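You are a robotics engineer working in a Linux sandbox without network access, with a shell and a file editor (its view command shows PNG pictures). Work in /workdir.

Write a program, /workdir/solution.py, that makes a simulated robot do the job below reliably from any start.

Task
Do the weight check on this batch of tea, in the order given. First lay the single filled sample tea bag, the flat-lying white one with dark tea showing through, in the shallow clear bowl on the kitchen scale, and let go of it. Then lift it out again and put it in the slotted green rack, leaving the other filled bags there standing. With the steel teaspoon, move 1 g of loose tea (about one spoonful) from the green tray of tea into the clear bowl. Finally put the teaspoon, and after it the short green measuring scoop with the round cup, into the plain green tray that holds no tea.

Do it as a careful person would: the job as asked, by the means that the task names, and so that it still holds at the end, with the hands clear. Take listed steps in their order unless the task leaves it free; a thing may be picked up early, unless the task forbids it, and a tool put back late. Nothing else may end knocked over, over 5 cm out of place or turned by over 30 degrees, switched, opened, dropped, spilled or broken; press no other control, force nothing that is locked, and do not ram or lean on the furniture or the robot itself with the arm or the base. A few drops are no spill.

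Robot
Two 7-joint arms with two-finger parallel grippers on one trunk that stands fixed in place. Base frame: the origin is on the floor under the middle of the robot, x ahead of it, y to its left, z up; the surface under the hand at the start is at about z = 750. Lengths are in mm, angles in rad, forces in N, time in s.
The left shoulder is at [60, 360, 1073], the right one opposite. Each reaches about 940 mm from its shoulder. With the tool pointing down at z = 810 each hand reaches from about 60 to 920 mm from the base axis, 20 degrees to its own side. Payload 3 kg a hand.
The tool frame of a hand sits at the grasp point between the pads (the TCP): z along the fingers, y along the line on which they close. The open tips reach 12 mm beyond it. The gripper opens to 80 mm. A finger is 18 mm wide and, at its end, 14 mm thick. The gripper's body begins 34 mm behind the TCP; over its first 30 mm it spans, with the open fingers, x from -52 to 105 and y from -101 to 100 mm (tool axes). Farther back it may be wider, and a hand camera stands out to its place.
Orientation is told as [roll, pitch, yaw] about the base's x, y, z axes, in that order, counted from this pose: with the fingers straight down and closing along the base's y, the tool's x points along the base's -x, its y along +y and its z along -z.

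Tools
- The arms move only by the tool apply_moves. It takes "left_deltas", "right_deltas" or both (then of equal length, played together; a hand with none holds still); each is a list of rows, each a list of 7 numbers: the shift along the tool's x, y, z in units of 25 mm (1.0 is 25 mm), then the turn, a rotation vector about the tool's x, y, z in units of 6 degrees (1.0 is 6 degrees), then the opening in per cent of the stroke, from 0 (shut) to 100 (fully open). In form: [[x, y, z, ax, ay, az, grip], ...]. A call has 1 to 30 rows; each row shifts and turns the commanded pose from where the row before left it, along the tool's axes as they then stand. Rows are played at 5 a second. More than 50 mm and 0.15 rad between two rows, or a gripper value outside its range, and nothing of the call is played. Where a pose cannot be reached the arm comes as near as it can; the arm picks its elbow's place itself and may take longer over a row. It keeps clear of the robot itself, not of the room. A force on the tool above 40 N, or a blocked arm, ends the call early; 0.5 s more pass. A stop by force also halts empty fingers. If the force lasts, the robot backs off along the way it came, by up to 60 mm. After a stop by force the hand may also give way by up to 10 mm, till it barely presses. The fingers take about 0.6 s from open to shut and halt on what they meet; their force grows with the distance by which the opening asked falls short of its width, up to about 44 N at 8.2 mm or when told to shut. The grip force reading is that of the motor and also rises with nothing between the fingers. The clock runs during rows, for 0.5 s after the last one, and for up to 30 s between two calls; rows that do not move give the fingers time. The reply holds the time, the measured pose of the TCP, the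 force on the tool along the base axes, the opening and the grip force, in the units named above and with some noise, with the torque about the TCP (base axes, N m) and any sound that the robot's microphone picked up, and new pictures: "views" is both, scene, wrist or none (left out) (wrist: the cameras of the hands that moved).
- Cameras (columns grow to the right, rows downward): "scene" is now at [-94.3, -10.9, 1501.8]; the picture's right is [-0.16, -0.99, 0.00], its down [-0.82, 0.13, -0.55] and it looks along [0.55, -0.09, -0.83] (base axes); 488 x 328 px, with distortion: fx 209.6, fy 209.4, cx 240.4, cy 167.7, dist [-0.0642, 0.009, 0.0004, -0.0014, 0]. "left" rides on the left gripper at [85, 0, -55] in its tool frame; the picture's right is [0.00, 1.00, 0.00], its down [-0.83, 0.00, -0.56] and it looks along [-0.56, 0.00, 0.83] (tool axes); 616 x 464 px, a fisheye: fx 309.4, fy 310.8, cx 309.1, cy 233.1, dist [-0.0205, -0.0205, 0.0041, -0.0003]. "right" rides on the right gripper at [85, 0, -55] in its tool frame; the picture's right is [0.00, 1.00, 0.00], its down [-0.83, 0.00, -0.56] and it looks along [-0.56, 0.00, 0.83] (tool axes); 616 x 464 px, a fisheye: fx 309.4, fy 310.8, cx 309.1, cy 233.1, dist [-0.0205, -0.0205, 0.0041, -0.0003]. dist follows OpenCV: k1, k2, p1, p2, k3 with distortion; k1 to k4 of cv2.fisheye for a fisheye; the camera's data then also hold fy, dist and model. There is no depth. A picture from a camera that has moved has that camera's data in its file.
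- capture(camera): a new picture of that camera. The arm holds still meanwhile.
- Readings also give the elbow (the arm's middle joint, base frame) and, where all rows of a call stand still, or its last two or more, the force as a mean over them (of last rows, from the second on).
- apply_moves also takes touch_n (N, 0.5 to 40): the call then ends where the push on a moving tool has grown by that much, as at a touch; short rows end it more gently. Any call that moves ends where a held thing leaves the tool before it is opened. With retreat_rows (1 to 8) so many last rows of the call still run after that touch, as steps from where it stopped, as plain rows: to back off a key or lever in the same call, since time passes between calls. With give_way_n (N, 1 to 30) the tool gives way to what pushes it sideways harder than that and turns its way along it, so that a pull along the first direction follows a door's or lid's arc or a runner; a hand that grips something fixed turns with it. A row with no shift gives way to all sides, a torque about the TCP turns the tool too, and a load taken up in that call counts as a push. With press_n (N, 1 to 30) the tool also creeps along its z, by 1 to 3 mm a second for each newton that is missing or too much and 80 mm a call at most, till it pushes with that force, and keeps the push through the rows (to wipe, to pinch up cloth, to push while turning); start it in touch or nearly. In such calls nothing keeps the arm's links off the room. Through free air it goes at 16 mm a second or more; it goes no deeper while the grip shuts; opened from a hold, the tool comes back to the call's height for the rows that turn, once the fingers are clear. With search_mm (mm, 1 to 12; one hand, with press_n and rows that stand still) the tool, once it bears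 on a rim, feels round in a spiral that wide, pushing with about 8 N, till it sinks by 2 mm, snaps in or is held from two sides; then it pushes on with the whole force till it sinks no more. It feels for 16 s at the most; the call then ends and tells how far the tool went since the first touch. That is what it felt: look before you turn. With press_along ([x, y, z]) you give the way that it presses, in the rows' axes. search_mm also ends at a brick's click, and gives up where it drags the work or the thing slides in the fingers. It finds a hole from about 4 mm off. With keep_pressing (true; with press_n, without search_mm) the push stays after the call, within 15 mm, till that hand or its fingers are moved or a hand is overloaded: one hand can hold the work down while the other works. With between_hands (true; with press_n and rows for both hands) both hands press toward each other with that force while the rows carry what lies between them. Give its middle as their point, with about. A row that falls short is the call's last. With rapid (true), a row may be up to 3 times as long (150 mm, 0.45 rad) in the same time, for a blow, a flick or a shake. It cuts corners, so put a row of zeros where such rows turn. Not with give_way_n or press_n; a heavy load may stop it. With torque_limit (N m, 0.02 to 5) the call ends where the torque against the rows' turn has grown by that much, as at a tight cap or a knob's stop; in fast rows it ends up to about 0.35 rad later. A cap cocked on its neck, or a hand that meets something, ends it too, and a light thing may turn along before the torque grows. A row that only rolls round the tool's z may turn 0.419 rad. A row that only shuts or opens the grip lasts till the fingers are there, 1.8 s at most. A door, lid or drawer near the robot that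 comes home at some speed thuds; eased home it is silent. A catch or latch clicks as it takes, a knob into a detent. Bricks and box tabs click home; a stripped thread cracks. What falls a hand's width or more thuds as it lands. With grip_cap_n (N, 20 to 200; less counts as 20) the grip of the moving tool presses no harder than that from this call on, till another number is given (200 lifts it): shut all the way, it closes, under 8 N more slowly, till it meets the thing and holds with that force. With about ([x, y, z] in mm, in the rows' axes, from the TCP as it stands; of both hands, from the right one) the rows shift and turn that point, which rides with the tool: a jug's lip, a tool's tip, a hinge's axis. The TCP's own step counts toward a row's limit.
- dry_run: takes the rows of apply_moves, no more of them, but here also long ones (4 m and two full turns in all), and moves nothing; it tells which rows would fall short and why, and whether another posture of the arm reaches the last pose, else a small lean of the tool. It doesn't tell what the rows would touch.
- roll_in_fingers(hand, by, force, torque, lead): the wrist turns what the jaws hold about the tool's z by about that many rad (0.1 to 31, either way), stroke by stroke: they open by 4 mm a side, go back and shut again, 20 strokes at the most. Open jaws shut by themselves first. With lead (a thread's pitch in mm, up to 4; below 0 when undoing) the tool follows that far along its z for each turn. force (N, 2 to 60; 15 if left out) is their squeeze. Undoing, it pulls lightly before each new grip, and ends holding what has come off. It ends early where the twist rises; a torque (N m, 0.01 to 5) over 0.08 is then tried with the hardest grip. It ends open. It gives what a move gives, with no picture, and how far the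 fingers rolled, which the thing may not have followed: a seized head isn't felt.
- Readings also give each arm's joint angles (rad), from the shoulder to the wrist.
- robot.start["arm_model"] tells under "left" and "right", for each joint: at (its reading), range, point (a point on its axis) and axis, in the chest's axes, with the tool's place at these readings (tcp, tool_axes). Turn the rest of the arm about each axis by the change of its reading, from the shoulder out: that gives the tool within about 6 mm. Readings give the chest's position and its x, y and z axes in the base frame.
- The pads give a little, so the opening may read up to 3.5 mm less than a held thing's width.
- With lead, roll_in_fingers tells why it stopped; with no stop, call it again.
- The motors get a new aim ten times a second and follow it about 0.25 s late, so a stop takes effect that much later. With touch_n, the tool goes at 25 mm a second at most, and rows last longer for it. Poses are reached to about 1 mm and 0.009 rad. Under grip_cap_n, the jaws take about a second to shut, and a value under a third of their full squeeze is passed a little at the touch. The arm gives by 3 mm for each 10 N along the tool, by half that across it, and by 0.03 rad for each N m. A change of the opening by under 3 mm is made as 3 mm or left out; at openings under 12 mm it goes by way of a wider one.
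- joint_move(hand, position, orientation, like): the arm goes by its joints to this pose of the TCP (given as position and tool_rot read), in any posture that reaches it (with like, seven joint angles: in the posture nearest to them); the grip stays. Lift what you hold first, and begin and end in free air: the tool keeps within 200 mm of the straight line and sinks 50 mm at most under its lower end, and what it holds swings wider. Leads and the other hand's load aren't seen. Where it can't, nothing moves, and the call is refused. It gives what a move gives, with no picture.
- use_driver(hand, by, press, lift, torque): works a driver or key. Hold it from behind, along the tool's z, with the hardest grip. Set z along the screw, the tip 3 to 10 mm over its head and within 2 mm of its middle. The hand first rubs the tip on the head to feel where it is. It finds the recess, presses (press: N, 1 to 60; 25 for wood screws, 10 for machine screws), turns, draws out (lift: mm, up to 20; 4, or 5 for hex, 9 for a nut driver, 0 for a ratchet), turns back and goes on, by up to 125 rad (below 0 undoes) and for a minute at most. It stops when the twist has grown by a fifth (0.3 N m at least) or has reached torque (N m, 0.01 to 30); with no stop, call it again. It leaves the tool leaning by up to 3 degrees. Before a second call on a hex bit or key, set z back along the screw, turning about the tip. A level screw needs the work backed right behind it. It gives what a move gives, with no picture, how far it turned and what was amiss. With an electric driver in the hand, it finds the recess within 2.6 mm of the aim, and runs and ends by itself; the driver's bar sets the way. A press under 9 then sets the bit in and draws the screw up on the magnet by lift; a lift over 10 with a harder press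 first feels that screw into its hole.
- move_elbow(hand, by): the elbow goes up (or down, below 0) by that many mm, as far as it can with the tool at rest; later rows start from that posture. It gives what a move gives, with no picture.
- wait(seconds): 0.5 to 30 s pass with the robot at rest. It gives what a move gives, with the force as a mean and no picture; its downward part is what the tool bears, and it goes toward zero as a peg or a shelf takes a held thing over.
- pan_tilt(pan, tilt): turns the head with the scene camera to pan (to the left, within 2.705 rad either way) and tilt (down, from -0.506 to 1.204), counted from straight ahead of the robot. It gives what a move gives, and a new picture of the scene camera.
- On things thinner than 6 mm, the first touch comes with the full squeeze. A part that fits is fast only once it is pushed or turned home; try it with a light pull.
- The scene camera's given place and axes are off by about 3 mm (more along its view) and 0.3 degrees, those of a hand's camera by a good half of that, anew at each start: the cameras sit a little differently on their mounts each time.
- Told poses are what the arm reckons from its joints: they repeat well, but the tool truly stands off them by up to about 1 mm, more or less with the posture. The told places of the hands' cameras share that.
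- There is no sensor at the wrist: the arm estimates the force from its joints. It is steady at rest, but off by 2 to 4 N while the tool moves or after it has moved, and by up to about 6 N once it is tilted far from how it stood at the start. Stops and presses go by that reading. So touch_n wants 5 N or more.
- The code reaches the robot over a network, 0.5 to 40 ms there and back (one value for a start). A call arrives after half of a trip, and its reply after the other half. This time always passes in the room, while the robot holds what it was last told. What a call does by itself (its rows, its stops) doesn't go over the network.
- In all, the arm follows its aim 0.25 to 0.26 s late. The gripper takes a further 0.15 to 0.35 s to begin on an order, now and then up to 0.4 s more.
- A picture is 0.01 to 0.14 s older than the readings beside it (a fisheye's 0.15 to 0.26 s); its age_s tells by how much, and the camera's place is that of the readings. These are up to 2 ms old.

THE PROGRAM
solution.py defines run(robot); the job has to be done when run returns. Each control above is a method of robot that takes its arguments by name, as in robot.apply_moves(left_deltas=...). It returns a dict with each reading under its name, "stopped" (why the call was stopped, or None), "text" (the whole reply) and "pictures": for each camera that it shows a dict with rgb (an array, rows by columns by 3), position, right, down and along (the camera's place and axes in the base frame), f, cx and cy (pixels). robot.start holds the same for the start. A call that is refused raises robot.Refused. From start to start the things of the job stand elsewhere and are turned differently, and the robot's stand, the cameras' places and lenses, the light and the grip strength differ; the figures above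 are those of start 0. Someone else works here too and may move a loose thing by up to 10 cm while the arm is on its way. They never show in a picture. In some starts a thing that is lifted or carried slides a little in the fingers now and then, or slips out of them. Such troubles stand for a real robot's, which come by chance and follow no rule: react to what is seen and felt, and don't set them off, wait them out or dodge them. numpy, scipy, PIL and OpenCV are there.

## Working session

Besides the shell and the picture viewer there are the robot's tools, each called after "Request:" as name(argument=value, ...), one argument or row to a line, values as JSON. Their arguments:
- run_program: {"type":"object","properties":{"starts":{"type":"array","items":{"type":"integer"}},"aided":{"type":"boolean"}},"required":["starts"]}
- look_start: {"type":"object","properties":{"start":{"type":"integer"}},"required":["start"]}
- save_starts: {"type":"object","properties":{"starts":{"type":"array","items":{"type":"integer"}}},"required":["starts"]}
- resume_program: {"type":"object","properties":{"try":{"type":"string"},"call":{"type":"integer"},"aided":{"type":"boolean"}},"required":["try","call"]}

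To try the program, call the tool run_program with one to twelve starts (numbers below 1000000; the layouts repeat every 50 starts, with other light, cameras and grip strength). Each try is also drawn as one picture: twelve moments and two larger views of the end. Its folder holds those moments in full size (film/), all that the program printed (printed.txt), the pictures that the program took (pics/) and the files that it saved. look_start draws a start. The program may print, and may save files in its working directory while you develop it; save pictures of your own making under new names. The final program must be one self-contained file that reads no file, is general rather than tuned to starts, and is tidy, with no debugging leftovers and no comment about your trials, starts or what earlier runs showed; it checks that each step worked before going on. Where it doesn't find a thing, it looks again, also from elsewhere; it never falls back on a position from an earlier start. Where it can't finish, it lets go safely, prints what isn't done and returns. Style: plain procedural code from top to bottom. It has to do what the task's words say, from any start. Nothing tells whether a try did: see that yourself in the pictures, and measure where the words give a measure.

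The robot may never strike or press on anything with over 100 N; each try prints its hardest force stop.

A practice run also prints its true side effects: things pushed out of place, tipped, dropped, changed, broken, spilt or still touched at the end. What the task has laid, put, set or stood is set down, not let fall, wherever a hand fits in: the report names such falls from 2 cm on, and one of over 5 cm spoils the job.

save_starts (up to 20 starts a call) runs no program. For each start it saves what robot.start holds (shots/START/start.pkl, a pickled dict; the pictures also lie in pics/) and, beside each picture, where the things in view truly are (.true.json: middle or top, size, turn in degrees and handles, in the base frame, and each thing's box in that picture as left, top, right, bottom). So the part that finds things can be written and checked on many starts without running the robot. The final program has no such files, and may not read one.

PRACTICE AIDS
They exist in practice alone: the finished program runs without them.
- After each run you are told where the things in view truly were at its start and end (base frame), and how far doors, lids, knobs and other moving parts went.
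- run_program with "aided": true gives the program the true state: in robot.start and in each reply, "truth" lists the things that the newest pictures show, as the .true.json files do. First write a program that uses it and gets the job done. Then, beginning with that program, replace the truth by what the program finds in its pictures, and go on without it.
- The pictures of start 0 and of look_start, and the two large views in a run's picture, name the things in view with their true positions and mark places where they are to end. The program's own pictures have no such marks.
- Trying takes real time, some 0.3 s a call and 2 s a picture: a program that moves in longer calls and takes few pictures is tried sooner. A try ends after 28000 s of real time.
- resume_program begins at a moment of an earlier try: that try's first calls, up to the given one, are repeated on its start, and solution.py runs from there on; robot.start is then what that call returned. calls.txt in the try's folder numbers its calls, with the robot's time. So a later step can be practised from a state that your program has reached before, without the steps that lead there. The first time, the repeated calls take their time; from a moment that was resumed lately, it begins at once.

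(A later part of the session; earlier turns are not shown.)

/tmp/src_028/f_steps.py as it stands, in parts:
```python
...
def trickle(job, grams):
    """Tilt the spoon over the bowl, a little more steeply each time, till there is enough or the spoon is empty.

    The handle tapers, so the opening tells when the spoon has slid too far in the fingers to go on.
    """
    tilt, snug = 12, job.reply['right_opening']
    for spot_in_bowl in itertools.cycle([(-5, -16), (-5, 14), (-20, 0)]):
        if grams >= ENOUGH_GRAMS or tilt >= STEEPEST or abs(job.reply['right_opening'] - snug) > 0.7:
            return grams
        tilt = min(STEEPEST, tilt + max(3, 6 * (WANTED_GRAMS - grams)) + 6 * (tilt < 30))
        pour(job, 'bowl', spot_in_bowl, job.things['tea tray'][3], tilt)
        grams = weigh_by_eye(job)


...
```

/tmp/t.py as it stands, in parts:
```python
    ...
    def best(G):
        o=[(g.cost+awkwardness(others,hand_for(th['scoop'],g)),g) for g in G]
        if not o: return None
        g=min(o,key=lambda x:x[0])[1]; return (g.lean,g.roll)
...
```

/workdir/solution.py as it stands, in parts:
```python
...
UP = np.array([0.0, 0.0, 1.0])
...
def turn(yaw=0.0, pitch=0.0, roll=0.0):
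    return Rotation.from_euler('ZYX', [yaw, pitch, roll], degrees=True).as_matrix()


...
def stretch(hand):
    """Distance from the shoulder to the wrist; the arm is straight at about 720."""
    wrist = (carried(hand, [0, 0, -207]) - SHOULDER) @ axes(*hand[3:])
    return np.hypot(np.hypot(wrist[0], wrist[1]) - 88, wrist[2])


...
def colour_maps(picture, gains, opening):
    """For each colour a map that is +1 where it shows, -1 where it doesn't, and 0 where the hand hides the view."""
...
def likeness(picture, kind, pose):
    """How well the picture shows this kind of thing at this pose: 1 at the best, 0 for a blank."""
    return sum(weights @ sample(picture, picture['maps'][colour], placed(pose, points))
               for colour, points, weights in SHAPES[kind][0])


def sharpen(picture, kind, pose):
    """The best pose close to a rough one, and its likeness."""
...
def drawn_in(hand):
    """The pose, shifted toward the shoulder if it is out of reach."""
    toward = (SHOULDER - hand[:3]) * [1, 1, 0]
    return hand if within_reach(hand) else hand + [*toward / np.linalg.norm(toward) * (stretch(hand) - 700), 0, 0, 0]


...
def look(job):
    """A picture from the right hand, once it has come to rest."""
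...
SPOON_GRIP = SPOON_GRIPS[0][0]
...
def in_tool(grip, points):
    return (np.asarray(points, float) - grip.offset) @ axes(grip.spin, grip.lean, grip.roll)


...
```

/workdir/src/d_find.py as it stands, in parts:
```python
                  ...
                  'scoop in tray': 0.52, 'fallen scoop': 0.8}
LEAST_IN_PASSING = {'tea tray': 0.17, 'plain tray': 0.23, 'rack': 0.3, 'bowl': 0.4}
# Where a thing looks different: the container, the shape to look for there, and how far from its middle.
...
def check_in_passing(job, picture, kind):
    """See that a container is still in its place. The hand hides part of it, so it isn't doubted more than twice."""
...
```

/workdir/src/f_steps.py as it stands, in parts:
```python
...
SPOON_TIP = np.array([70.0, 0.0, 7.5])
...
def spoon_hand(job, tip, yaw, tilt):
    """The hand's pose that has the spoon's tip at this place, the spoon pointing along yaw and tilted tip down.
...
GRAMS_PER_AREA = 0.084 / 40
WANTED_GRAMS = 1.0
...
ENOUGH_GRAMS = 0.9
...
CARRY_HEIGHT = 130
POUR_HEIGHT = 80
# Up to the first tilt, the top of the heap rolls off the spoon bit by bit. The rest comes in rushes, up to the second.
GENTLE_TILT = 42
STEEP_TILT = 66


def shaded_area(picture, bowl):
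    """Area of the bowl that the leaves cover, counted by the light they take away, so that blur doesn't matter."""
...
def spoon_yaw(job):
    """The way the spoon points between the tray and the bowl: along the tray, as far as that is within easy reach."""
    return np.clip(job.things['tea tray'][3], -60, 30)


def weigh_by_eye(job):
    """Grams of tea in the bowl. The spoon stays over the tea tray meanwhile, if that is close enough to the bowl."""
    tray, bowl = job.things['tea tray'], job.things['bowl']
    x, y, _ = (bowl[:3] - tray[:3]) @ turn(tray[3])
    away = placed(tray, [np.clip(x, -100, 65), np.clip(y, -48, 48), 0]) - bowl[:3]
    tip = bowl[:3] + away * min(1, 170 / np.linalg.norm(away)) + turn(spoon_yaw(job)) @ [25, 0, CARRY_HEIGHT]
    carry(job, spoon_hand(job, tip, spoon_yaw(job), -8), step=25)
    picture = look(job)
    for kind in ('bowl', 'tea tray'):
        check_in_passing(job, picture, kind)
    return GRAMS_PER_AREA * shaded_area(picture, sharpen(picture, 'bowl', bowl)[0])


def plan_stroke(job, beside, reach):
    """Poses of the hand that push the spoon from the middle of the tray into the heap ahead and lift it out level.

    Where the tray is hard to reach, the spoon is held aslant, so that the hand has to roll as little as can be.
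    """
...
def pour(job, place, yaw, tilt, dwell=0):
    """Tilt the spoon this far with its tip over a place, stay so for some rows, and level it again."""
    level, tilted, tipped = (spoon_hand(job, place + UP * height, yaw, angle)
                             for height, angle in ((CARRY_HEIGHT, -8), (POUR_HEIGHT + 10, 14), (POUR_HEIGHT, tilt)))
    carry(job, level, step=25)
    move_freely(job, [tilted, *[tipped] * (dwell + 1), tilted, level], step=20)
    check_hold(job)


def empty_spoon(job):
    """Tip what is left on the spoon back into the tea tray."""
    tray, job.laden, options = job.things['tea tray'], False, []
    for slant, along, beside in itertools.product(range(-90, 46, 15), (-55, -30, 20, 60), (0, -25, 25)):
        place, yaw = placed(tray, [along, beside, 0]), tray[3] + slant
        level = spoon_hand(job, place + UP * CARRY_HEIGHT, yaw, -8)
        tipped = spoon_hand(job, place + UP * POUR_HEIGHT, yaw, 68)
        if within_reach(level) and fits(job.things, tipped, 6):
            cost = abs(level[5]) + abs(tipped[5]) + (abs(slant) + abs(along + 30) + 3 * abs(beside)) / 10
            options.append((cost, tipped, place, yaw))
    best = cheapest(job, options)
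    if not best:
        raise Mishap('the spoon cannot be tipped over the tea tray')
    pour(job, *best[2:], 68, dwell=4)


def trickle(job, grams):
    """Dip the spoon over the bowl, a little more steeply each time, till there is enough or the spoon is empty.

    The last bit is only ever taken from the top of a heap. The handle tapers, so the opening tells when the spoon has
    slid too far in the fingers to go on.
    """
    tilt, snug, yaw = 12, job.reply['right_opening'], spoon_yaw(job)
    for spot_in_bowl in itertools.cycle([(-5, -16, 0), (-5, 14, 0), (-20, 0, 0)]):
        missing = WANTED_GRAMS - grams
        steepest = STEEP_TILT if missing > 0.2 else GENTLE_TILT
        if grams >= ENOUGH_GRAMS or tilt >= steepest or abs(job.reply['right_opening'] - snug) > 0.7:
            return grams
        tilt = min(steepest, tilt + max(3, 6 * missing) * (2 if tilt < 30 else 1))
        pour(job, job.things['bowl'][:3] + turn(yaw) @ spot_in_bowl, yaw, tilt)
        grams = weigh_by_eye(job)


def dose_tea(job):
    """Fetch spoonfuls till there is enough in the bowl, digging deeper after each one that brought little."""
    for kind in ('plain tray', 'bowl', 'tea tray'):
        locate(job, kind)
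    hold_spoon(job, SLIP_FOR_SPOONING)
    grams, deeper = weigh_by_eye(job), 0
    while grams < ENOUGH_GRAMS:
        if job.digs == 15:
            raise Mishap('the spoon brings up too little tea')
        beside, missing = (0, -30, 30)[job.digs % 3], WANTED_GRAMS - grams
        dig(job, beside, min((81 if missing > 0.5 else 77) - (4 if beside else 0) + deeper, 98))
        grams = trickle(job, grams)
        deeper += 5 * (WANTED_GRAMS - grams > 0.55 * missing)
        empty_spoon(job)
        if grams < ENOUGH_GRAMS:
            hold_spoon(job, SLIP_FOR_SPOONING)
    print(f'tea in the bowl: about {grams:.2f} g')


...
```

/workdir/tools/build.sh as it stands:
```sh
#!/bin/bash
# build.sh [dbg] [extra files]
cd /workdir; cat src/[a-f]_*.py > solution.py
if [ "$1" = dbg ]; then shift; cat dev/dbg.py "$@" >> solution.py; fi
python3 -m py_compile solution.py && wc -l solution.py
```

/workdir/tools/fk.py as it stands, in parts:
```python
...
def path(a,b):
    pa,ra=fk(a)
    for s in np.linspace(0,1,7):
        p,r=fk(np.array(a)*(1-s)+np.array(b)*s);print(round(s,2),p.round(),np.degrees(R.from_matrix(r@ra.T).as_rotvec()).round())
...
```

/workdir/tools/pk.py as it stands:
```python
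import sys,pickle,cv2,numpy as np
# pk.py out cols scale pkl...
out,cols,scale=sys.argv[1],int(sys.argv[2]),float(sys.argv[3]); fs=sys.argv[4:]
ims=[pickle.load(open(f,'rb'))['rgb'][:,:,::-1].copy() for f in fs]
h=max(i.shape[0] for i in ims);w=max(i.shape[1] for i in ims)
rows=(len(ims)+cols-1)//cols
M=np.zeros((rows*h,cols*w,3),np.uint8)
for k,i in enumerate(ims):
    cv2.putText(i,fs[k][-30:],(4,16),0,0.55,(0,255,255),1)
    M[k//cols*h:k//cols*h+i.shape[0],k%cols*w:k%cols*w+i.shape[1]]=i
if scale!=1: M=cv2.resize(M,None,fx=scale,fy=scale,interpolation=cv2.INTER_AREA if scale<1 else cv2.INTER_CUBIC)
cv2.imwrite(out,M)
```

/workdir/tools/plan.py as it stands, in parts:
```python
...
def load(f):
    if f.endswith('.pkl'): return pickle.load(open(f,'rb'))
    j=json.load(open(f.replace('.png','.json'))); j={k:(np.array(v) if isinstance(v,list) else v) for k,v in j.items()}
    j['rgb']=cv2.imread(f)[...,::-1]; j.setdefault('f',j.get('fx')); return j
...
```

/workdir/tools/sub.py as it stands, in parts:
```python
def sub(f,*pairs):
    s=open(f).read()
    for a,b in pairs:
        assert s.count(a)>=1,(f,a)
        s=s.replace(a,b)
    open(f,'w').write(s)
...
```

View /workdir/view/emp.png

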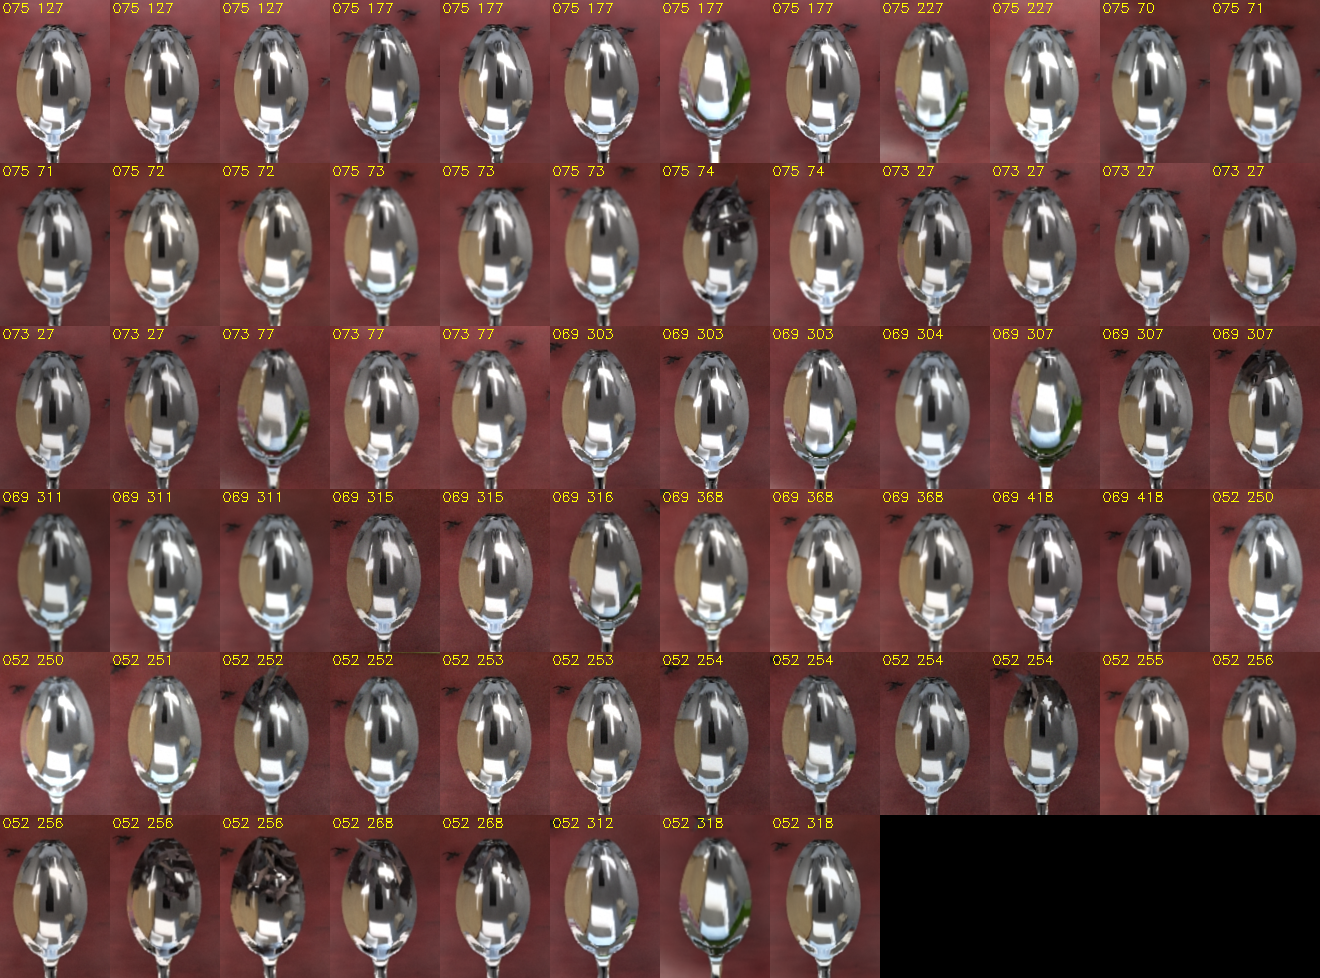

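```bash
cd /workdir; grep -n -B2 -A1 '!!' runs/076_start177/log.txt | cut -c1-170 | head -30; python3 - <<'E'
import sys,glob,pickle,re; sys.path.insert(0,'/workdir')
from solution import *
np.set_printoptions(precision=2,suppress=True,linewidth=200)
for d in ('076_start177','075_start177','075_start227','075_start127','075_start74'):
    out=[]
    for f in sorted(glob.glob('runs/%s/p*weigh*.pkl'%d))[:26:2]:
        p=pickle.load(open(f,'rb')); p['maps']=colour_maps(p,p['gains'],6)
        out.append('%s:%.2f/%.2f'%(f.split('/')[-1][1:4],likeness(p,'bowl',p['things']['bowl']),likeness(p,'tea tray',p['things']['tea tray'])))
    print(d,' '.join(out))
E
```

```text
41- 228.6  pick_up spoon .. -> None hand [503.6 -90.8 826.1 179.4  20.1   0.5] open 6.1 f 20 elbow [ 216. -260. 1342.]
42- 230.0  measure_spoon -> [-0.2  1.8 -0.1] p33 truetilt 1 mytilt 1.9 open 6.1
43: 234.4   check_in_passing pic bowl !! Mishap('the bowl seems to have been moved')
44: 234.4  weigh_by_eye !! Mishap('the bowl seems to have been moved')
45- 235.4   unwind -> None joints [0.44, 0.83, -0.24, 1.43, -0.45, 0.83, -1.52] hand [ 802.  -233.9  877.3  120.3   29.8    0.1]
--
56- 271.4  pick_up spoon .. -> None hand [503.3 -91.3 826.  179.8  20.1   0.1] open 6.4 f 21 elbow [ 210. -250. 1341.]
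57- 272.9  measure_spoon -> [-0.3  1.8 -0.5] p38 truetilt 0 mytilt 1.6 open 6.4
58: 278.0   check_in_passing pic bowl !! Mishap('the bowl seems to have been moved')
59: 278.0  weigh_by_eye !! Mishap('the bowl seems to have been moved')
60- 279.0   unwind -> None joints [0.5, 0.84, -0.32, 1.43, -0.37, 0.8, -1.56] hand [ 802.4 -234.8  875.9  119.8   29.7   -0.2]
076_start177 026:0.41/0.42 028:0.41/0.43 039:0.40/0.41 045:0.40/0.42 048:0.40/0.42 050:0.38/0.42 057:0.40/0.40 060:0.39/0.42 062:0.38/0.41 069:0.39/0.40 072:0.39/0.41 074:0.40/0.40
075_start177 043:0.43/0.41 045:0.43/0.44 047:0.42/0.44 049:0.42/0.43 051:0.43/0.43 053:0.41/0.42 066:0.44/0.43 068:0.45/0.43 070:0.45/0.44 072:0.46/0.43 074:0.44/0.43 076:0.45/0.43 079:0.42/0.42
075_start227 039:0.49/0.41 041:0.44/0.42 043:0.45/0.44
075_start127 039:0.48/0.41 041:0.48/0.43 043:0.47/0.41 045:0.48/0.43 047:0.46/0.42 049:0.47/0.42 052:0.47/0.45 054:0.47/0.44 056:0.48/0.43 058:0.46/0.44 060:0.45/0.44 062:0.45/0.44 065:0.47/0.44
075_start74 043:0.75/0.39 045:0.73/0.41 047:0.73/0.40 049:0.71/0.39 052:0.72/0.43
```

```bash
cd /workdir; python3 tools/pk.py view/w.png 2 1 runs/076_start177/p039_*.pkl runs/075_start74/p052_*.pkl
```

```text
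(no output)
```

View /workdir/view/w.png

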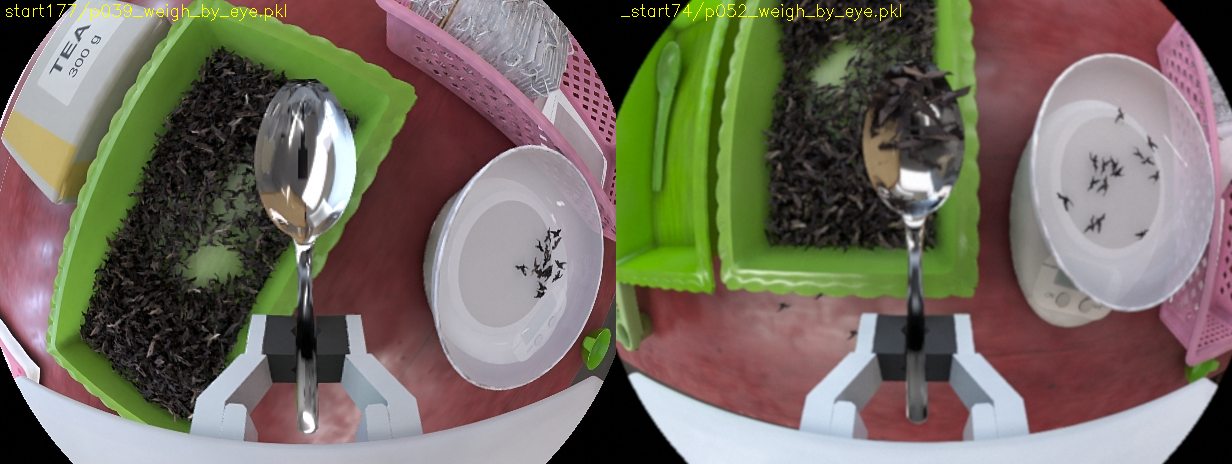

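```bash
cd /workdir; cp -r src dev/src_ctx11; python3 - <<'E'
import sys; sys.path.insert(0,'tools')
from sub import *
sub('src/d_find.py',("'rack': 0.3, 'bowl': 0.4}","'rack': 0.3, 'bowl': 0.3}"))
sub('src/f_steps.py',
("""# Up to the first tilt, the top of the heap rolls off the spoon bit by bit. The rest comes in rushes, up to the second.
GENTLE_TILT = 42
STEEP_TILT = 66
""","""# Most of a spoonful has come off at the first tilt, and all of it at the second.
STEEP_TILT = 64
EMPTYING_TILT = 78
"""),
('''def weigh_by_eye(job):
    """Grams of tea in the bowl. The spoon stays over the tea tray meanwhile, if that is close enough to the bowl."""
    tray, bowl''','''def hover(job):
    """Hold the spoon level with the bowl in full view: over the tea tray, if that is close enough."""
    tray, bowl'''),
("""-8), step=25)
    picture = look(job)
    for kind in ('bowl', 'tea tray'):
        check_in_passing(job, picture, kind)
    return GRAMS_PER_AREA * shaded_area(picture, sharpen(picture, 'bowl', bowl)[0])
""",'''-8), step=25)


def weigh_by_eye(job):
    """Grams of tea in the bowl."""
    hover(job)
    picture = look(job)
    for kind in ('bowl', 'tea tray'):
        check_in_passing(job, picture, kind)
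    return GRAMS_PER_AREA * shaded_area(picture, sharpen(picture, 'bowl', job.things['bowl'])[0])
'''),
("""    level, tilted, tipped = (spoon_hand(job, place + UP * height, yaw, angle)
                             for height, angle in ((CARRY_HEIGHT, -8), (POUR_HEIGHT + 10, 14), (POUR_HEIGHT, tilt)))
""","""    level, tilted, tipped = (drawn_in(spoon_hand(job, place + UP * height, yaw, angle))
                             for height, angle in ((CARRY_HEIGHT, -8), (POUR_HEIGHT + 10, 14), (POUR_HEIGHT, tilt)))
"""),
("""    tray, job.laden, options = job.things['tea tray'], False, []
""","""    tray, job.laden, options = job.things['tea tray'], False, []
    hover(job)
"""),
("yaw, 68)","yaw, EMPTYING_TILT)"),
("*best[2:], 68, dwell=4","*best[2:], EMPTYING_TILT, dwell=4"),
("""    The last bit is only ever taken from the top of a heap. The handle tapers, so the opening tells when the spoon has
    slid too far in the fingers to go on.
""","""    The handle tapers, so the opening tells when the spoon has slid too far in the fingers to go on.
"""),
("""        missing = WANTED_GRAMS - grams
        steepest = STEEP_TILT if missing > 0.2 else GENTLE_TILT
        if grams >= ENOUGH_GRAMS or tilt >= steepest or abs(job.reply['right_opening'] - snug) > 0.7:
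            return grams
        tilt = min(steepest, tilt + max(3, 6 * missing) * (2 if tilt < 30 else 1))
""","""        if grams >= ENOUGH_GRAMS or tilt == STEEP_TILT or abs(job.reply['right_opening'] - snug) > 0.7:
            return grams
        tilt = min(STEEP_TILT, tilt + max(3.5, 7 * (WANTED_GRAMS - grams)) * (2 if tilt < 30 else 1))
"""),
('''"""Fetch spoonfuls till there is enough in the bowl, digging deeper after each one that brought little."""''',
'''"""Fetch about as much as is missing till there is enough in the bowl, digging deeper if that brings little."""'''),
("min((81 if missing > 0.5 else 77) - (4 if beside else 0) + deeper, 98))","min(min(55 + 35 * missing, 77) + deeper, 98))"),
("deeper += 5 * (WANTED_GRAMS - grams > 0.55 * missing)","deeper += 5 * (WANTED_GRAMS - grams > 0.65 * missing)"),
)
E
tools/build.sh; cat > tools/em.py <<'E'
import sys; sys.path.insert(0,'/workdir')
import solution as S
from solution import *
np.set_printoptions(precision=0,suppress=True,linewidth=200)
base={'tea tray':[752,-80,750,1],'plain tray':[741,86,750,3],'rack':[588,315,750,0],'basket':[697,-412,750,-1],'bowl':[679,-264,750,0]}
S.cheapest=lambda job,o: min(o,key=lambda x:x[0]) if o else None
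S.hover=lambda job: None
def P(job,place,yaw,tilt,dwell=0): job.out=(place-job.things['tea tray'][:3],yaw,spoon_hand(job,place+UP*80,yaw,tilt))
S.pour=P
for dx,dy,cross in [(x,y,0) for x in(-50,0,50) for y in (0,-100)]+[(0,-50,1)]:
  for droop in (-5,0,10,25):
    th={k:np.array(v,float)+[dx,dy,0,0] for k,v in base.items()}
    if cross: th['tea tray']=np.array([880,-219,750,-90.])
    job=SimpleNamespace(things=th,grip=SPOON_GRIP,droop=droop,tip=in_tool(SPOON_GRIP,(SPOON_TIP-[-15,0,7])@turn(0,droop).T+[-15,0,7]))
    b=[spoon_hand(job,th['bowl'][:3]+turn(spoon_yaw(job))@[-5,y,80],spoon_yaw(job),64) for y in(-16,14)]
    try: S.empty_spoon(job); o=job.out
    except Mishap as m: o=[m]
    print(dx,dy,cross,droop,*o,'bowl',[(round(stretch(h)),int(h[5]),int(np.linalg.norm((drawn_in(h)-h)[:3]))) for h in b])
E
python3 tools/em.py; grep -m1 survey runs/075_start177/log.txt | cut -c80-400
```

```text
1280 solution.py
-50 0 0 -5 [-30.  -1.   0.] -44.0 [665. -74. 914. 136. -63.   0.] bowl [(639, 0, 0), (642, 0, 0)]
-50 0 0 0 [-30.  -1.   0.] -44.0 [665. -74. 915. 136. -58.   0.] bowl [(622, 0, 0), (625, 0, 0)]
-50 0 0 10 [-30.  -1.   0.] -29.0 [663. -76. 916. 151. -48.   0.] bowl [(585, 0, 0), (588, 0, 0)]
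-50 0 0 25 [-30.  -1.   0.] 1.0 [661. -81. 918. 181. -33.   0.] bowl [(526, 0, 0), (530, 0, 0)]
-50 -100 0 -5 [-30.  -1.   0.] -44.0 [ 665. -174.  914.  136.  -63.    0.] bowl [(635, 0, 0), (634, 0, 0)]
-50 -100 0 0 [-30.  -1.   0.] -29.0 [ 664. -176.  915.  151.  -58.    0.] bowl [(617, 0, 0), (617, 0, 0)]
-50 -100 0 10 [-30.  -1.   0.] -14.0 [ 662. -178.  916.  166.  -48.    0.] bowl [(580, 0, 0), (579, 0, 0)]
-50 -100 0 25 [-30.  -1.   0.] 1.0 [ 661. -181.  918.  181.  -33.    0.] bowl [(521, 0, 0), (520, 0, 0)]
0 0 0 -5 [-30.  -1.   0.] -59.0 [717. -73. 914. 121. -63.   0.] bowl [(689, 0, 0), (692, 0, 0)]
0 0 0 0 [-30.  -1.   0.] -59.0 [717. -73. 915. 121. -58.   0.] bowl [(671, 0, 0), (674, 0, 0)]
0 0 0 10 [-30.  -1.   0.] -44.0 [715. -74. 916. 136. -48.   0.] bowl [(634, 0, 0), (637, 0, 0)]
0 0 0 25 [-30.  -1.   0.] -29.0 [712. -75. 918. 151. -33.   0.] bowl [(575, 0, 0), (579, 0, 0)]
0 -100 0 -5 [-30.  -1.   0.] -59.0 [ 717. -173.  914.  121.  -63.    0.] bowl [(685, 0, 0), (684, 0, 0)]
0 -100 0 0 [-30.  -1.   0.] -59.0 [ 717. -173.  915.  121.  -58.    0.] bowl [(667, 0, 0), (666, 0, 0)]
0 -100 0 10 [-30.  -1.   0.] -44.0 [ 715. -174.  916.  136.  -48.    0.] bowl [(630, 0, 0), (629, 0, 0)]
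0 -100 0 25 [-30.  -1.   0.] -14.0 [ 711. -178.  918.  166.  -33.    0.] bowl [(570, 0, 0), (570, 0, 0)]
50 0 0 -5 [-55.  -1.   0.] -59.0 [742. -73. 914. 121. -63.   0.] bowl [(738, 0, 38), (741, 0, 41)]
50 0 0 0 [-55.  -1.   0.] -59.0 [742. -73. 915. 121. -58.   0.] bowl [(707, -18, 0), (706, -18, 0)]
50 0 0 10 [-30.  -1.   0.] -59.0 [765. -73. 916. 121. -48.  -2.] bowl [(683, 0, 0), (687, 0, 0)]
50 0 0 25 [-30.  -1.   0.] -59.0 [766. -71. 918. 121. -33.   0.] bowl [(624, 0, 0), (628, 0, 0)]
50 -100 0 -5 [-30.  -1.   0.] -74.0 [ 769. -172.  914.  106.  -63.    0.] bowl [(735, 0, 34), (734, 0, 34)]
50 -100 0 0 [-30.  -1.   0.] -74.0 [ 769. -172.  915.  106.  -58.    0.] bowl [(707, 18, 0), (708, 22, 0)]
50 -100 0 10 [-30.  -1.   0.] -59.0 [ 767. -172.  916.  121.  -48.    0.] bowl [(679, 0, 0), (679, 0, 0)]
50 -100 0 25 [-30.  -1.   0.] -59.0 [ 766. -171.  918.  121.  -33.    0.] bowl [(620, 0, 0), (619, 0, 0)]
0 -50 1 -5 [-25.  30.   0.] -90.0 [ 854. -180.  914.   90.  -63.   -2.] bowl [(591, 0, 0), (615, 0, 0)]
0 -50 1 0 [-25. -20.   0.] -90.0 [ 854. -230.  915.   90.  -58.   -2.] bowl [(582, 0, 0), (606, 0, 0)]
0 -50 1 10 [-25. -20.   0.] -75.0 [ 844. -231.  916.  105.  -48.  -10.] bowl [(563, 0, 0), (588, 0, 0)]
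0 -50 1 25 [ 0. 30.  0.] -60.0 [ 855. -188.  916.  120.  -33.  -18.] bowl [(536, 0, 0), (562, 0, 0)]
{'plain tray': [741.0, 35.0, 750.0, 3.0], 'rack': [587.0, 264.0, 750.0, -0.0], 'basket': [698.0, -463.0, 750.0, -1.0], 'bowl': [680.0, -317.0, 750.0, 0.0], 'bag': [541.0, 66.0, 750.0, -181.0], 'spoon': [501.0, -70.0, 750.0, -222.0], 'scoop': [464.0, -315.0, 750.0, 5.0], 'tea tray': [883.0, -217.0, 750.0, -90.0]}
```

```bash
cd /workdir; tools/build.sh dbg
```

```text
1356 solution.py
```

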